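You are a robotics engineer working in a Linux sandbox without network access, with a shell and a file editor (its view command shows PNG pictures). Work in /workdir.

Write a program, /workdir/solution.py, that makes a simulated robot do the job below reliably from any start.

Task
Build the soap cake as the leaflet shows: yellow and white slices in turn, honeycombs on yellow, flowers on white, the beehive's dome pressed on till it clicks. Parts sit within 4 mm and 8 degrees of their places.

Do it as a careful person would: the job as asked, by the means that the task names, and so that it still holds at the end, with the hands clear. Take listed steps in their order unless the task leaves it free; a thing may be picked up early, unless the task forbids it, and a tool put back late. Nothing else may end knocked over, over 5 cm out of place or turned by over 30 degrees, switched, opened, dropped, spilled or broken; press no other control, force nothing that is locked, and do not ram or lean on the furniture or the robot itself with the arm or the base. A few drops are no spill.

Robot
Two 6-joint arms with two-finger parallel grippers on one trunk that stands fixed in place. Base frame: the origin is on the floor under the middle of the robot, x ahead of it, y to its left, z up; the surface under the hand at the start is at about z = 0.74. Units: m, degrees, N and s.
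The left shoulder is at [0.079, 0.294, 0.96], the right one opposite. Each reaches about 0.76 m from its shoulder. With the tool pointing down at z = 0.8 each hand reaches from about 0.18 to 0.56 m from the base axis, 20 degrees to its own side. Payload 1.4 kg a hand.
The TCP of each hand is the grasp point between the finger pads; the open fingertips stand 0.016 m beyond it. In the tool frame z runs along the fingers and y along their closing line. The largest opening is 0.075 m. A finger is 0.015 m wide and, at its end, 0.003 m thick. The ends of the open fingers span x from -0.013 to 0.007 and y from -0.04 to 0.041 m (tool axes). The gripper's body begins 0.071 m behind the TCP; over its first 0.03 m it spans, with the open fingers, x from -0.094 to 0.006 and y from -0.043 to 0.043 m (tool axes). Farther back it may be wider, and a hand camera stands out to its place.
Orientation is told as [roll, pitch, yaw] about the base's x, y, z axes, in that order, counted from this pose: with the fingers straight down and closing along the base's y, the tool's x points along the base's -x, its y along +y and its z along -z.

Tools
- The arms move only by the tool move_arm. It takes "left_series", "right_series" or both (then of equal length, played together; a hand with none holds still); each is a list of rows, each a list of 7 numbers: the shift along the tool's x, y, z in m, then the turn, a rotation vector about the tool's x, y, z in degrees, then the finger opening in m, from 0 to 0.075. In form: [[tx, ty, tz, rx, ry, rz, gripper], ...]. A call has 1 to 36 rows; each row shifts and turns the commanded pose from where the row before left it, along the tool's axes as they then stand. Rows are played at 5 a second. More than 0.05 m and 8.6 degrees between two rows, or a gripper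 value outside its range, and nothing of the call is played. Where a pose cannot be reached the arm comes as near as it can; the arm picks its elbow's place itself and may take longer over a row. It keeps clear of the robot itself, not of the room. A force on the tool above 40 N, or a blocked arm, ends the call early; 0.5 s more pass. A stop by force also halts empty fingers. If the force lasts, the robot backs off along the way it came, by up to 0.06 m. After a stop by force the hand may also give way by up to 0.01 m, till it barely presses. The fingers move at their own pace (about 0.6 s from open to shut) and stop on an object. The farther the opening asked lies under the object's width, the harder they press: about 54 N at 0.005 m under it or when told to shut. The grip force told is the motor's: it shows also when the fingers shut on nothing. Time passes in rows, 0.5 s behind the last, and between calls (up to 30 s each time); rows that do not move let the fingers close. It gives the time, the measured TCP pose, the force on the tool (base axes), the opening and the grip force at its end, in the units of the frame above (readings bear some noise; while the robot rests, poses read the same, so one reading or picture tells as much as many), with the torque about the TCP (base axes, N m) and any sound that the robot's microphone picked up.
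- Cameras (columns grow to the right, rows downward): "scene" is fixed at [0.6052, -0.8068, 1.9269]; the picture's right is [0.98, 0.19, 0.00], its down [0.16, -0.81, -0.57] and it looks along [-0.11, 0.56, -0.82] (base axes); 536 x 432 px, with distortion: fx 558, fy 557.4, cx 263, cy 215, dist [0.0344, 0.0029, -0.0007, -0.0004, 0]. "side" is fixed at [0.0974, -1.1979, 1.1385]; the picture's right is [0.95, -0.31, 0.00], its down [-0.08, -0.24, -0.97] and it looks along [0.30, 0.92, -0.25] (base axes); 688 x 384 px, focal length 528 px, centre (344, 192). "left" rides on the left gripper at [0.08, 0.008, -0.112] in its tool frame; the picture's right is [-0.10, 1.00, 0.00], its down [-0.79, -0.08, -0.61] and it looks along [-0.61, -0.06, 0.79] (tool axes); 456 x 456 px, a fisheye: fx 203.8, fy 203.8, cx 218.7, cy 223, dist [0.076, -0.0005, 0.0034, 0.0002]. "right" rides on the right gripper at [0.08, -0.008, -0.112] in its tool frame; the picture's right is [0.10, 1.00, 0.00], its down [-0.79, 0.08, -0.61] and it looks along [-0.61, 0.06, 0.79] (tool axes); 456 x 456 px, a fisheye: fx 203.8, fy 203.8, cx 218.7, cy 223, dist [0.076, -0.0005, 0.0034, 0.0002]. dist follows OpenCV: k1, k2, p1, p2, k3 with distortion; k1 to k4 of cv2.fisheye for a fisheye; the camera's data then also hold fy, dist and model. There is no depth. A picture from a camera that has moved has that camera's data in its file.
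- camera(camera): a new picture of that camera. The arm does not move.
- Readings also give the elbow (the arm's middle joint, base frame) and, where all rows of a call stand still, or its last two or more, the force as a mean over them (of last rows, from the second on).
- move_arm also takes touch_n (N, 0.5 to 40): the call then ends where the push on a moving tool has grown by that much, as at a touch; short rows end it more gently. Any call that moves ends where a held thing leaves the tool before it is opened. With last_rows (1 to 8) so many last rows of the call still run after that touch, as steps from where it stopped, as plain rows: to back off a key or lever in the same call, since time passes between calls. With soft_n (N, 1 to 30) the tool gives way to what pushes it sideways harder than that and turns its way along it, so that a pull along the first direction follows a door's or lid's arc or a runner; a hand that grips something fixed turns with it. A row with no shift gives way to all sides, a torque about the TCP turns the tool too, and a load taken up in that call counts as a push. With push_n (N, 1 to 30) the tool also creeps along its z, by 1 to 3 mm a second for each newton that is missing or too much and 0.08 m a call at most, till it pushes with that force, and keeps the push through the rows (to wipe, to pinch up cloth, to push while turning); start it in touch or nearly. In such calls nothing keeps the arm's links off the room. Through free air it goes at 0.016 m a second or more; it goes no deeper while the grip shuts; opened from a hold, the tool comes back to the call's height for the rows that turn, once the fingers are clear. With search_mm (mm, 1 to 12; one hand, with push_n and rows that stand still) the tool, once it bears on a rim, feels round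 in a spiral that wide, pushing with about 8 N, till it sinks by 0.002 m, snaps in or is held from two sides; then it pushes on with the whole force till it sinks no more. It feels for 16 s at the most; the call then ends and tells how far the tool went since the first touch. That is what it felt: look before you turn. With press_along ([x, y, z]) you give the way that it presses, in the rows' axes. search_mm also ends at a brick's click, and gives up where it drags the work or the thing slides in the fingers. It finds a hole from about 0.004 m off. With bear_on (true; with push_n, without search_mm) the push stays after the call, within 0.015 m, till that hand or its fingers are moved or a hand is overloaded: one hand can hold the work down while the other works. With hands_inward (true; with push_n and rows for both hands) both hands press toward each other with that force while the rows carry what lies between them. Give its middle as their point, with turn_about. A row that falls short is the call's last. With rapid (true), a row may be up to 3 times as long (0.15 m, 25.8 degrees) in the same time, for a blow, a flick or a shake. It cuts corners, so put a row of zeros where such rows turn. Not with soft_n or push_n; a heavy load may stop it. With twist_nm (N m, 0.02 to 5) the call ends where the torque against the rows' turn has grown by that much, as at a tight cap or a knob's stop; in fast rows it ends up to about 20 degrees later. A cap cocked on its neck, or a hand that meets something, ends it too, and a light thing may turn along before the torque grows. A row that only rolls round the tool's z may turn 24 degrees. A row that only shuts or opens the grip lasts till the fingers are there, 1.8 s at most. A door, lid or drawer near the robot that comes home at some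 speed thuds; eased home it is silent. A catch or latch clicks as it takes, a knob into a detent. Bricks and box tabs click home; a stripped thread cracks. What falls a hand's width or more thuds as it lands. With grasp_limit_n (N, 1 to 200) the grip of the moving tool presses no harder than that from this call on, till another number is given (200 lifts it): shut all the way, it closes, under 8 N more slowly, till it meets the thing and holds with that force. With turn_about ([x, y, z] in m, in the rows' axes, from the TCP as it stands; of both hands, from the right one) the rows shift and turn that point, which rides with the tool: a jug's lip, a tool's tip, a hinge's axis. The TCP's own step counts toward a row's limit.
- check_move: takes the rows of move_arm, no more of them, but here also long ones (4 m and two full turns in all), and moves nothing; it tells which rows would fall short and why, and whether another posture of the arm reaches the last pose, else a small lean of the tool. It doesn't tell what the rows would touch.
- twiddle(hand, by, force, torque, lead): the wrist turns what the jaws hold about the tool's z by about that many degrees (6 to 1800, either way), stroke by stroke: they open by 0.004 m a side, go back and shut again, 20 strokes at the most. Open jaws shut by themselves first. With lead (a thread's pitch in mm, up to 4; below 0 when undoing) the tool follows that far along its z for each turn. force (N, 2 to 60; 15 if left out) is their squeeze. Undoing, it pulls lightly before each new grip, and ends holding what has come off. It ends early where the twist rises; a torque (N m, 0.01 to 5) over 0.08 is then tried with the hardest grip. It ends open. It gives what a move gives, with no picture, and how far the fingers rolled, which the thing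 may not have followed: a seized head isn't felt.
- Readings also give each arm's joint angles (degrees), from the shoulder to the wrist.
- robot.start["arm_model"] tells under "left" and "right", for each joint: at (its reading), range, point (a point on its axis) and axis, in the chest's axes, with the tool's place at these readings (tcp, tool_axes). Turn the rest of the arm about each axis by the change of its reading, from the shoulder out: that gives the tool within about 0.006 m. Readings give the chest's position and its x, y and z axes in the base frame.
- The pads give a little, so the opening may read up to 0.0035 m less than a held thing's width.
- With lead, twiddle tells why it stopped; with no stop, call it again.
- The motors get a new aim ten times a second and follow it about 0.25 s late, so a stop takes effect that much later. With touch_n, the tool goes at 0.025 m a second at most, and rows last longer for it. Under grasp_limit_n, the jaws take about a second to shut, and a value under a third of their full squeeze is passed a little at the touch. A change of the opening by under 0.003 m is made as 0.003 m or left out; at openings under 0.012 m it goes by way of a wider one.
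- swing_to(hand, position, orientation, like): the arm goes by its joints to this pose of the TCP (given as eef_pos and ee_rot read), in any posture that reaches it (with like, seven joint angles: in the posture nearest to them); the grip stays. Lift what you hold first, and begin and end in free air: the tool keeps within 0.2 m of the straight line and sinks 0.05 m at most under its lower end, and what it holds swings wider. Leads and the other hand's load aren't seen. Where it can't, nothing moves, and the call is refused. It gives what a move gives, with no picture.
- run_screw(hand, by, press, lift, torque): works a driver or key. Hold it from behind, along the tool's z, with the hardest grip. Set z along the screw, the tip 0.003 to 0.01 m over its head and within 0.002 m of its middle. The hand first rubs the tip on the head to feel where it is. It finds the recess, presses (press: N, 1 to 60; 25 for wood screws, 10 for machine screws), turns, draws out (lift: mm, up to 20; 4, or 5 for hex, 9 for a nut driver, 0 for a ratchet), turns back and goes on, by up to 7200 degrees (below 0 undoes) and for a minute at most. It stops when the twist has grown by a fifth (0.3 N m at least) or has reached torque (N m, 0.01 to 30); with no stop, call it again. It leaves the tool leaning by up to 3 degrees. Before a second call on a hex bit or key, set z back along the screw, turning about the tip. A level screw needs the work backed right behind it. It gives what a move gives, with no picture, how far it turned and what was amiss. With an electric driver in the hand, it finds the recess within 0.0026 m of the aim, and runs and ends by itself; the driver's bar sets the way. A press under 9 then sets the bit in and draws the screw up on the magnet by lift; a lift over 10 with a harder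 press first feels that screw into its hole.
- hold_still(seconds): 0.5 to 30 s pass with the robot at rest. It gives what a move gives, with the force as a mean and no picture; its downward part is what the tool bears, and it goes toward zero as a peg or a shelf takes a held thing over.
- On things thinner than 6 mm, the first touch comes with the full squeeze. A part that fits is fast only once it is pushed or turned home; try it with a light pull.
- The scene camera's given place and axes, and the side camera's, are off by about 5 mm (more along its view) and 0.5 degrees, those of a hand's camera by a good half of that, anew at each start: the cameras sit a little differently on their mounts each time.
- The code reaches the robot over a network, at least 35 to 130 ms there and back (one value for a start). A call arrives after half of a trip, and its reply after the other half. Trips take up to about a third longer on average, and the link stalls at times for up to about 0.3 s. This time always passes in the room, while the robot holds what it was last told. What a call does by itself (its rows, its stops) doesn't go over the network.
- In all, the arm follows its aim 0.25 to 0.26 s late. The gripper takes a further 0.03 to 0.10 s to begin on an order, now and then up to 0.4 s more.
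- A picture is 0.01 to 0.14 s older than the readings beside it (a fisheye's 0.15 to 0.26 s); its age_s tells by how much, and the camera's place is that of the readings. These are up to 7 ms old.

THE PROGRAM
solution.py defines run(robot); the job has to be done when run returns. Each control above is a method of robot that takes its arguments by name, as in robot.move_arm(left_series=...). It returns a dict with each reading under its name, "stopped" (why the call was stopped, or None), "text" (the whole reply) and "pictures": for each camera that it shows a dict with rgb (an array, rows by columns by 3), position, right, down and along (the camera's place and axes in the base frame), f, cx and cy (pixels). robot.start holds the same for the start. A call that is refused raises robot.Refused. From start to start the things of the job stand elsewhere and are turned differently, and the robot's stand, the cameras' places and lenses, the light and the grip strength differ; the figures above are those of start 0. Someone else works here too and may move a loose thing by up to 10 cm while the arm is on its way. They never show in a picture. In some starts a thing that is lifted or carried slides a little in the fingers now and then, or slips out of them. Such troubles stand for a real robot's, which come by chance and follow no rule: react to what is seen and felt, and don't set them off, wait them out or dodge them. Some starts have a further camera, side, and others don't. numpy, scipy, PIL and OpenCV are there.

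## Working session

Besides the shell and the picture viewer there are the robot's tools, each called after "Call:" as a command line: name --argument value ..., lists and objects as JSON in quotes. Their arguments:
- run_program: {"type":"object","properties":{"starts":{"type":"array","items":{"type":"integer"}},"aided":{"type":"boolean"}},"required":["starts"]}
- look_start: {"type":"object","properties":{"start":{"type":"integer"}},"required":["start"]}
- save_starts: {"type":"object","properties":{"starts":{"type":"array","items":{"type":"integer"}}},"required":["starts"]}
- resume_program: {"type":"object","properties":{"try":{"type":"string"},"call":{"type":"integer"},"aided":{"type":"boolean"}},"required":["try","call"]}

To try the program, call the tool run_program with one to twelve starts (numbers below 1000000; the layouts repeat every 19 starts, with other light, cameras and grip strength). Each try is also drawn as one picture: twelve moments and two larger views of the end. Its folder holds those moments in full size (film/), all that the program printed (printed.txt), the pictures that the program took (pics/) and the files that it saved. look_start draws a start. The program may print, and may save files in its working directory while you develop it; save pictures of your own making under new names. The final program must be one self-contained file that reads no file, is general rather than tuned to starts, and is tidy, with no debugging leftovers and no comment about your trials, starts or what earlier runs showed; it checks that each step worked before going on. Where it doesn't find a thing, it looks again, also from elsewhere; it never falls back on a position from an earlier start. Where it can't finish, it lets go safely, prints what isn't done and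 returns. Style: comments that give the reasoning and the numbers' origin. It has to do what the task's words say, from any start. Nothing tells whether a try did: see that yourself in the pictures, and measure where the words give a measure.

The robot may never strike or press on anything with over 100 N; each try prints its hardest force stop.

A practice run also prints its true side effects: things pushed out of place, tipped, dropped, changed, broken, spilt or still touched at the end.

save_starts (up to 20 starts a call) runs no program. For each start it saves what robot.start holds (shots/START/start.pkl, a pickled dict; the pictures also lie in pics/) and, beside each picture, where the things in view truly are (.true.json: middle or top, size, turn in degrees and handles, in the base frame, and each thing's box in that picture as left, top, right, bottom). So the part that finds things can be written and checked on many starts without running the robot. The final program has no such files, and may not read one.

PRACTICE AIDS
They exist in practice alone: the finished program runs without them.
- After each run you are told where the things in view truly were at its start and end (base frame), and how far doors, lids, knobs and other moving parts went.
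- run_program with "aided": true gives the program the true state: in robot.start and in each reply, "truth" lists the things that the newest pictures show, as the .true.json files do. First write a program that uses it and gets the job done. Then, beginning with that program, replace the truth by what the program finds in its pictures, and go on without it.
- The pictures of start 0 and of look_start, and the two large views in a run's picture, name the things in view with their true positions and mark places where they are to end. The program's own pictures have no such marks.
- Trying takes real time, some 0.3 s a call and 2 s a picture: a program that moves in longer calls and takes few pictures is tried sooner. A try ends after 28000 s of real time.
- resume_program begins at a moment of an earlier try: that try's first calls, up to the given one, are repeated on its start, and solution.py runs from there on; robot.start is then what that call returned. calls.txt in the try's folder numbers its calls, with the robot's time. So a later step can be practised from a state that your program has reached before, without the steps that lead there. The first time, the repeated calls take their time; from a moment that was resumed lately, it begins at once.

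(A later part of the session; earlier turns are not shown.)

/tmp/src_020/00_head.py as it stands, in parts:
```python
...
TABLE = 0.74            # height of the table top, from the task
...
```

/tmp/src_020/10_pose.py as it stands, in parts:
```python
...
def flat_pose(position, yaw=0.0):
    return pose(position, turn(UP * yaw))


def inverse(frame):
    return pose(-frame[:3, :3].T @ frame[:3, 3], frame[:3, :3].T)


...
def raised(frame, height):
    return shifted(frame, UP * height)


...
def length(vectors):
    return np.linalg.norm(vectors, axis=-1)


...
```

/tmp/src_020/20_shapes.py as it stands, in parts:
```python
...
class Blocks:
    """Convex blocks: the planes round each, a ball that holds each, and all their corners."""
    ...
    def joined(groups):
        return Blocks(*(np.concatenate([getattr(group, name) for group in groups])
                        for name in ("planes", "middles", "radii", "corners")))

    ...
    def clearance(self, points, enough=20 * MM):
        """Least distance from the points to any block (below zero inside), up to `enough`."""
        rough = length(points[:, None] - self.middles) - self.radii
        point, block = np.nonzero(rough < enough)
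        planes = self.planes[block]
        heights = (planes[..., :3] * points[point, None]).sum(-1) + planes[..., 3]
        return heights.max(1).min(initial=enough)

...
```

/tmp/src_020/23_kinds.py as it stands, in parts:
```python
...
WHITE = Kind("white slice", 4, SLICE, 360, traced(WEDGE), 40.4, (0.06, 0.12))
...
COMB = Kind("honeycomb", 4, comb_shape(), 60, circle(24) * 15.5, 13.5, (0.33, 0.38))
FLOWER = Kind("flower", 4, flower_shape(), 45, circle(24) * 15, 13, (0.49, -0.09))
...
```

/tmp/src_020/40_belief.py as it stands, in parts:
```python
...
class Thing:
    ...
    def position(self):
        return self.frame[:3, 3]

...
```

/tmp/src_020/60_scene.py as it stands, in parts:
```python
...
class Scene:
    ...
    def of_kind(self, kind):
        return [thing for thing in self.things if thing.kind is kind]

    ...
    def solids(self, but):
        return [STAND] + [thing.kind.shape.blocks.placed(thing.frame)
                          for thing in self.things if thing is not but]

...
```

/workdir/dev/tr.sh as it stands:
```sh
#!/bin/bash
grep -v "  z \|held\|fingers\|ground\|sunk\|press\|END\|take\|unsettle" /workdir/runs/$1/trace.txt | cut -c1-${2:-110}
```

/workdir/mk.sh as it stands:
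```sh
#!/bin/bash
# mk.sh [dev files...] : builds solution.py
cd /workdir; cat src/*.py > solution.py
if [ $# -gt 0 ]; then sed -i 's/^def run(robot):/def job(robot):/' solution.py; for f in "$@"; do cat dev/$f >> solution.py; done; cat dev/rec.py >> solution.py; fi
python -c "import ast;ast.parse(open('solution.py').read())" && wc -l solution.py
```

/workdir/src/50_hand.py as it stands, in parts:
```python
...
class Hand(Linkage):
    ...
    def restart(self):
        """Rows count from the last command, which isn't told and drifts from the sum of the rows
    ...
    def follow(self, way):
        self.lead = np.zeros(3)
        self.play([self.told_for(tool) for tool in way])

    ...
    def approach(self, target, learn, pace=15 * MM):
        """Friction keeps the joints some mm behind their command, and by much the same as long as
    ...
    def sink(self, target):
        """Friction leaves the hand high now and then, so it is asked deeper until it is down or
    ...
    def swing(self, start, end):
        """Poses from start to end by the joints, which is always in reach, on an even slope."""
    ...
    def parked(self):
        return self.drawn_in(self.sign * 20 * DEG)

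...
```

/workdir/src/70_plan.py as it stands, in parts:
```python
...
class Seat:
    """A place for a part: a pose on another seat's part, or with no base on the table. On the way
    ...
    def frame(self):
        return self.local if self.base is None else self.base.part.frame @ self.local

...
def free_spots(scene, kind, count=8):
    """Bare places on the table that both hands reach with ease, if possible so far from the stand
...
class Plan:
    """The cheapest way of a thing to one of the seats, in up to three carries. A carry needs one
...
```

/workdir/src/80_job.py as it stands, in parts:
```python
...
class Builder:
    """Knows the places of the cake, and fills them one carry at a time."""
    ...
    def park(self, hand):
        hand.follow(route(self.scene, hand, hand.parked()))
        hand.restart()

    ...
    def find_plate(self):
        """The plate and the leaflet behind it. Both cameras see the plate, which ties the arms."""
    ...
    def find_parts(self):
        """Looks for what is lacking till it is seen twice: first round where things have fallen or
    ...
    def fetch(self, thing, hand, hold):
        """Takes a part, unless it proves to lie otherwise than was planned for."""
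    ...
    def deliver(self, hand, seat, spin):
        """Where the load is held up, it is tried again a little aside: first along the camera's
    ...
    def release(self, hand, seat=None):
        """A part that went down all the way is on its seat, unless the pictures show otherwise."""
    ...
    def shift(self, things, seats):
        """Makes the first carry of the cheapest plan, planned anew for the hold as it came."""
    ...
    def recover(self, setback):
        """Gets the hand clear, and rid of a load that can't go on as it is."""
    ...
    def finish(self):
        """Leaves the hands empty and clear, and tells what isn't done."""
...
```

```bash
cd /workdir && cp -r src /tmp/src_021 && cat > dev/x_near.py <<'E'

def job(robot):
    b=Builder(robot)
    for hand in b.hands:
        hand.restart()
        with contextlib.suppress(Setback): hand.follow(hand.swing(hand.tool, hand.parked()))
    b.find_plate();b.find_parts()
    for kind,x in ((COMB,.175),(FLOWER,.172),(WHITE,.2)):
      try:
        sol=Blocks.joined(b.scene.solids(None)[1:])
        y=[y for y in (0,.1,-.1,.2,-.2,.05,-.05,.15,-.15,.25,-.25) if sol.clearance(np.array([[x+.03,y,TABLE+.012]]),.2)>.07 and length(b.scene.mats-[x,y,TABLE]).min()>.05][0]
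        seat=Seat(kind,None,flat_pose((x,y,TABLE)))
        thing=min((t for t in b.scene.of_kind(kind)),key=lambda t:t.position[0])
        for _ in range(6):
            plan=Plan(b.scene,thing,[seat])
            if not thing.holder: b.fetch(thing,plan.hand,plan.hold);continue
            if plan.seat is not seat: b.deliver(plan.hand,plan.seat,plan.spin);continue
            out=Seat(kind,None,flat_pose((x+.03,y,TABLE+.004)))
            def rel(hand,s=None):
                del b.release
                T=seat.frame@plan.spin@inverse(thing.local)
                hand.approach(raised(T,.003),.7);hand.approach(raised(T,.001),.7);hand.sink(T);b.release(hand,seat)
            b.release=rel;b.deliver(plan.hand,out,plan.spin);break
        print(kind.name,'put at',thing.position.round(3))
        b.park(b.active)
        for _ in range(4):
            if thing.position[0]<.24: b.shift([thing],free_spots(b.scene,kind))
        print(kind.name,'back at',thing.position.round(3))
      except Setback as e:
        b.__dict__.pop('release',None);b.recover(e)
    b.finish()
E
./mk.sh x_near.py
```

```text
2188 solution.py
```

Call:
run_program --starts '[79,5,12]'

```text
start 79: the program ran to its end; ended at 485 s after 264 calls; force stops 0; side effects: none; picture: runs/021_start79/film.png
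truly, at the start (base frame, m): cake plate middle [0.49, 0.055, 0.752], turned -90.0 degrees; soap honeycomb middle [0.721, -0.246, 0.747], turned 97.0 degrees; goat milk soap slice middle [0.421, 0.22, 0.773], turned 0.0 degrees; soap flower middle [0.58, -0.266, 0.753], turned 83.0 degrees; turmeric soap slice middle [0.505, 0.392, 0.773], turned -60.0 degrees; turmeric soap slice middle [0.307, 0.209, 0.767], turned 22.0 degrees; soap honeycomb middle [0.332, -0.076, 0.747], turned -96.0 degrees; goat milk soap slice middle [0.385, 0.302, 0.773], turned -3.0 degrees; goat milk soap slice middle [0.623, 0.449, 0.772], turned -123.0 degrees; turmeric soap slice middle [0.514, 0.31, 0.773], turned 180.0 degrees; soap honeycomb middle [0.426, -0.227, 0.753], turned -41.0 degrees; goat milk soap slice middle [0.409, 0.522, 0.767], turned -114.0 degrees; soap flower middle [0.392, -0.305, 0.753], turned 44.0 degrees; soap flower middle [0.485, -0.237, 0.753], turned -95.0 degrees; turmeric soap slice middle [0.515, 0.213, 0.773], turned 76.0 degrees; soap honeycomb middle [0.623, -0.135, 0.747], turned 57.0 degrees
truly, at the end (base frame, m): cake plate middle [0.49, 0.055, 0.752], turned -90.0 degrees; soap honeycomb middle [0.721, -0.246, 0.747], turned 97.0 degrees; goat milk soap slice middle [0.421, 0.22, 0.773], turned 0.0 degrees; soap flower middle [0.58, -0.266, 0.753], turned 83.0 degrees; turmeric soap slice middle [0.505, 0.392, 0.773], turned -60.0 degrees; turmeric soap slice middle [0.307, 0.209, 0.767], turned 22.0 degrees; soap honeycomb middle [0.362, -0.016, 0.747], turned 151.0 degrees; goat milk soap slice middle [0.304, 0.103, 0.767], turned -179.0 degrees; goat milk soap slice middle [0.623, 0.449, 0.772], turned -123.0 degrees; turmeric soap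 slice middle [0.514, 0.31, 0.773], turned 180.0 degrees; soap honeycomb middle [0.426, -0.227, 0.753], turned -41.0 degrees; goat milk soap slice middle [0.409, 0.522, 0.767], turned -114.0 degrees; soap flower middle [0.322, 0.022, 0.747], turned -14.0 degrees; soap flower middle [0.485, -0.237, 0.753], turned -95.0 degrees; turmeric soap slice middle [0.515, 0.213, 0.773], turned 76.0 degrees; soap honeycomb middle [0.623, -0.135, 0.747], turned 57.0 degrees
honeycomb put at [0.176 0.    0.74 ]
honeycomb back at [ 0.359 -0.019  0.74 ]
flower put at [0.173 0.001 0.741]
flower back at [0.32  0.019 0.74 ]
white slice put at [0.199 0.001 0.74 ]
white slice back at [0.299 0.101 0.74 ]
not in place: yellow slice, white slice, yellow slice, white slice, yellow slice, white slice, yellow slice, white slice, hive base, big ring, small ring, dome, honeycomb, flower, honeycomb, flower, honeycomb, flower, honeycomb, flower
real 555 cpu 85 calls 265 seated 0

start 5: the program ran to its end; ended at 579 s after 236 calls; force stops 0; side effects: none; picture: runs/021_start5/film.png
truly, at the start (base frame, m): cake plate middle [0.49, 0.055, 0.752], turned -90.0 degrees; soap honeycomb middle [0.25, -0.265, 0.747], turned 156.0 degrees; goat milk soap slice middle [0.295, 0.195, 0.767], turned -146.0 degrees; soap flower middle [0.635, -0.299, 0.747], turned -77.0 degrees; turmeric soap slice middle [0.442, 0.447, 0.773], turned 0.0 degrees; turmeric soap slice middle [0.319, 0.332, 0.767], turned 73.0 degrees; soap honeycomb middle [0.556, -0.204, 0.753], turned -125.0 degrees; goat milk soap slice middle [0.524, 0.231, 0.773], turned 178.0 degrees; goat milk soap slice middle [0.711, 0.394, 0.767], turned 149.0 degrees; turmeric soap slice middle [0.519, 0.322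, 0.773], turned -177.0 degrees; soap honeycomb middle [0.698, -0.232, 0.747], turned 148.0 degrees; goat milk soap slice middle [0.443, 0.329, 0.773], turned 164.0 degrees; soap flower middle [0.466, -0.437, 0.747], turned -21.0 degrees; soap flower middle [0.485, -0.237, 0.753], turned -95.0 degrees; turmeric soap slice middle [0.615, 0.358, 0.773], turned -172.0 degrees; soap honeycomb middle [0.231, -0.081, 0.747], turned -46.0 degrees
truly, at the end (base frame, m): cake plate middle [0.49, 0.055, 0.752], turned -90.0 degrees; soap honeycomb middle [0.25, -0.265, 0.747], turned 156.0 degrees; goat milk soap slice middle [0.276, -0.081, 0.767], turned 0.0 degrees; soap flower middle [0.635, -0.299, 0.747], turned -77.0 degrees; turmeric soap slice middle [0.442, 0.447, 0.773], turned 0.0 degrees; turmeric soap slice middle [0.319, 0.332, 0.767], turned 73.0 degrees; soap honeycomb middle [0.556, -0.204, 0.753], turned -125.0 degrees; goat milk soap slice middle [0.524, 0.231, 0.773], turned 178.0 degrees; goat milk soap slice middle [0.711, 0.394, 0.767], turned 149.0 degrees; turmeric soap slice middle [0.519, 0.322, 0.773], turned -177.0 degrees; soap honeycomb middle [0.698, -0.232, 0.747], turned 148.0 degrees; goat milk soap slice middle [0.443, 0.329, 0.773], turned 164.0 degrees; soap flower middle [0.318, 0.061, 0.747], turned -14.0 degrees; soap flower middle [0.485, -0.237, 0.753], turned -95.0 degrees; turmeric soap slice middle [0.615, 0.358, 0.773], turned -172.0 degrees; soap honeycomb middle [0.337, 0.004, 0.747], turned -178.0 degrees
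honeycomb put at [0.338 0.002 0.741]
honeycomb back at [0.338 0.002 0.741]
flower put at [0.174 0.102 0.743]
flower back at [0.32  0.059 0.74 ]
white slice put at [ 0.201 -0.1    0.741]
white slice back at [ 0.279 -0.083  0.741]
not in place: yellow slice, white slice, yellow slice, white slice, yellow slice, white slice, yellow slice, white slice, hive base, big ring, small ring, dome, honeycomb, flower, honeycomb, flower, honeycomb, flower, honeycomb, flower
real 848 cpu 301 calls 237 seated 0

start 12: the program ran to its end; ended at 508 s after 276 calls; force stops 0; side effects: none; picture: runs/021_start12/film.png
truly, at the start (base frame, m): cake plate middle [0.49, 0.055, 0.752], turned -90.0 degrees; soap honeycomb middle [0.242, -0.34, 0.747], turned 16.0 degrees; goat milk soap slice middle [0.444, 0.526, 0.767], turned 51.0 degrees; soap flower middle [0.553, -0.168, 0.753], turned -60.0 degrees; turmeric soap slice middle [0.318, 0.293, 0.767], turned -29.0 degrees; turmeric soap slice middle [0.682, 0.515, 0.767], turned 31.0 degrees; soap honeycomb middle [0.514, -0.402, 0.747], turned -67.0 degrees; goat milk soap slice middle [0.513, 0.22, 0.773], turned 175.0 degrees; goat milk soap slice middle [0.608, 0.343, 0.773], turned 95.0 degrees; turmeric soap slice middle [0.513, 0.31, 0.773], turned 180.0 degrees; soap honeycomb middle [0.518, -0.289, 0.753], turned 151.0 degrees; goat milk soap slice middle [0.463, 0.404, 0.773], turned 172.0 degrees; soap flower middle [0.394, -0.18, 0.753], turned -12.0 degrees; soap flower middle [0.489, -0.231, 0.753], turned -95.0 degrees; turmeric soap slice middle [0.407, 0.215, 0.773], turned -15.0 degrees; soap honeycomb middle [0.223, -0.241, 0.747], turned 35.0 degrees
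truly, at the end (base frame, m): cake plate middle [0.49, 0.055, 0.752], turned -90.0 degrees; soap honeycomb middle [0.242, -0.34, 0.747], turned 16.0 degrees; goat milk soap slice middle [0.342, 0.144, 0.767], turned 1.0 degrees; soap flower middle [0.553, -0.168, 0.753], turned -60.0 degrees; turmeric soap slice middle [0.318, 0.293, 0.767], turned -29.0 degrees; turmeric soap slice middle [0.682, 0.515, 0.767], turned 31.0 degrees; soap honeycomb middle [0.514, -0.402, 0.747], turned -67.0 degrees; goat milk soap slice middle [0.513, 0.22, 0.773], turned 175.0 degrees; goat milk soap slice middle [0.608, 0.343, 0.773], turned 95.0 degrees; turmeric soap slice middle [0.513, 0.31, 0.773], turned 180.0 degrees; soap honeycomb middle [0.518, -0.289, 0.753], turned 151.0 degrees; goat milk soap slice middle [0.463, 0.404, 0.773], turned 172.0 degrees; soap flower middle [0.327, 0.002, 0.747], turned 121.0 degrees; soap flower middle [0.489, -0.231, 0.753], turned -95.0 degrees; turmeric soap slice middle [0.407, 0.215, 0.773], turned -15.0 degrees; soap honeycomb middle [0.286, 0.082, 0.747], turned 120.0 degrees
honeycomb put at [0.175 0.1   0.741]
honeycomb back at [0.28 0.08 0.74]
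flower put at [0.173 0.199 0.74 ]
flower back at [ 0.32 -0.    0.74]
white slice put at [0.2  0.2  0.74]
white slice back at [0.34  0.141 0.74 ]
not in place: yellow slice, white slice, yellow slice, white slice, yellow slice, white slice, yellow slice, white slice, hive base, big ring, small ring, dome, honeycomb, flower, honeycomb, flower, honeycomb, flower, honeycomb, flower
real 605 cpu 93 calls 277 seated 0
```

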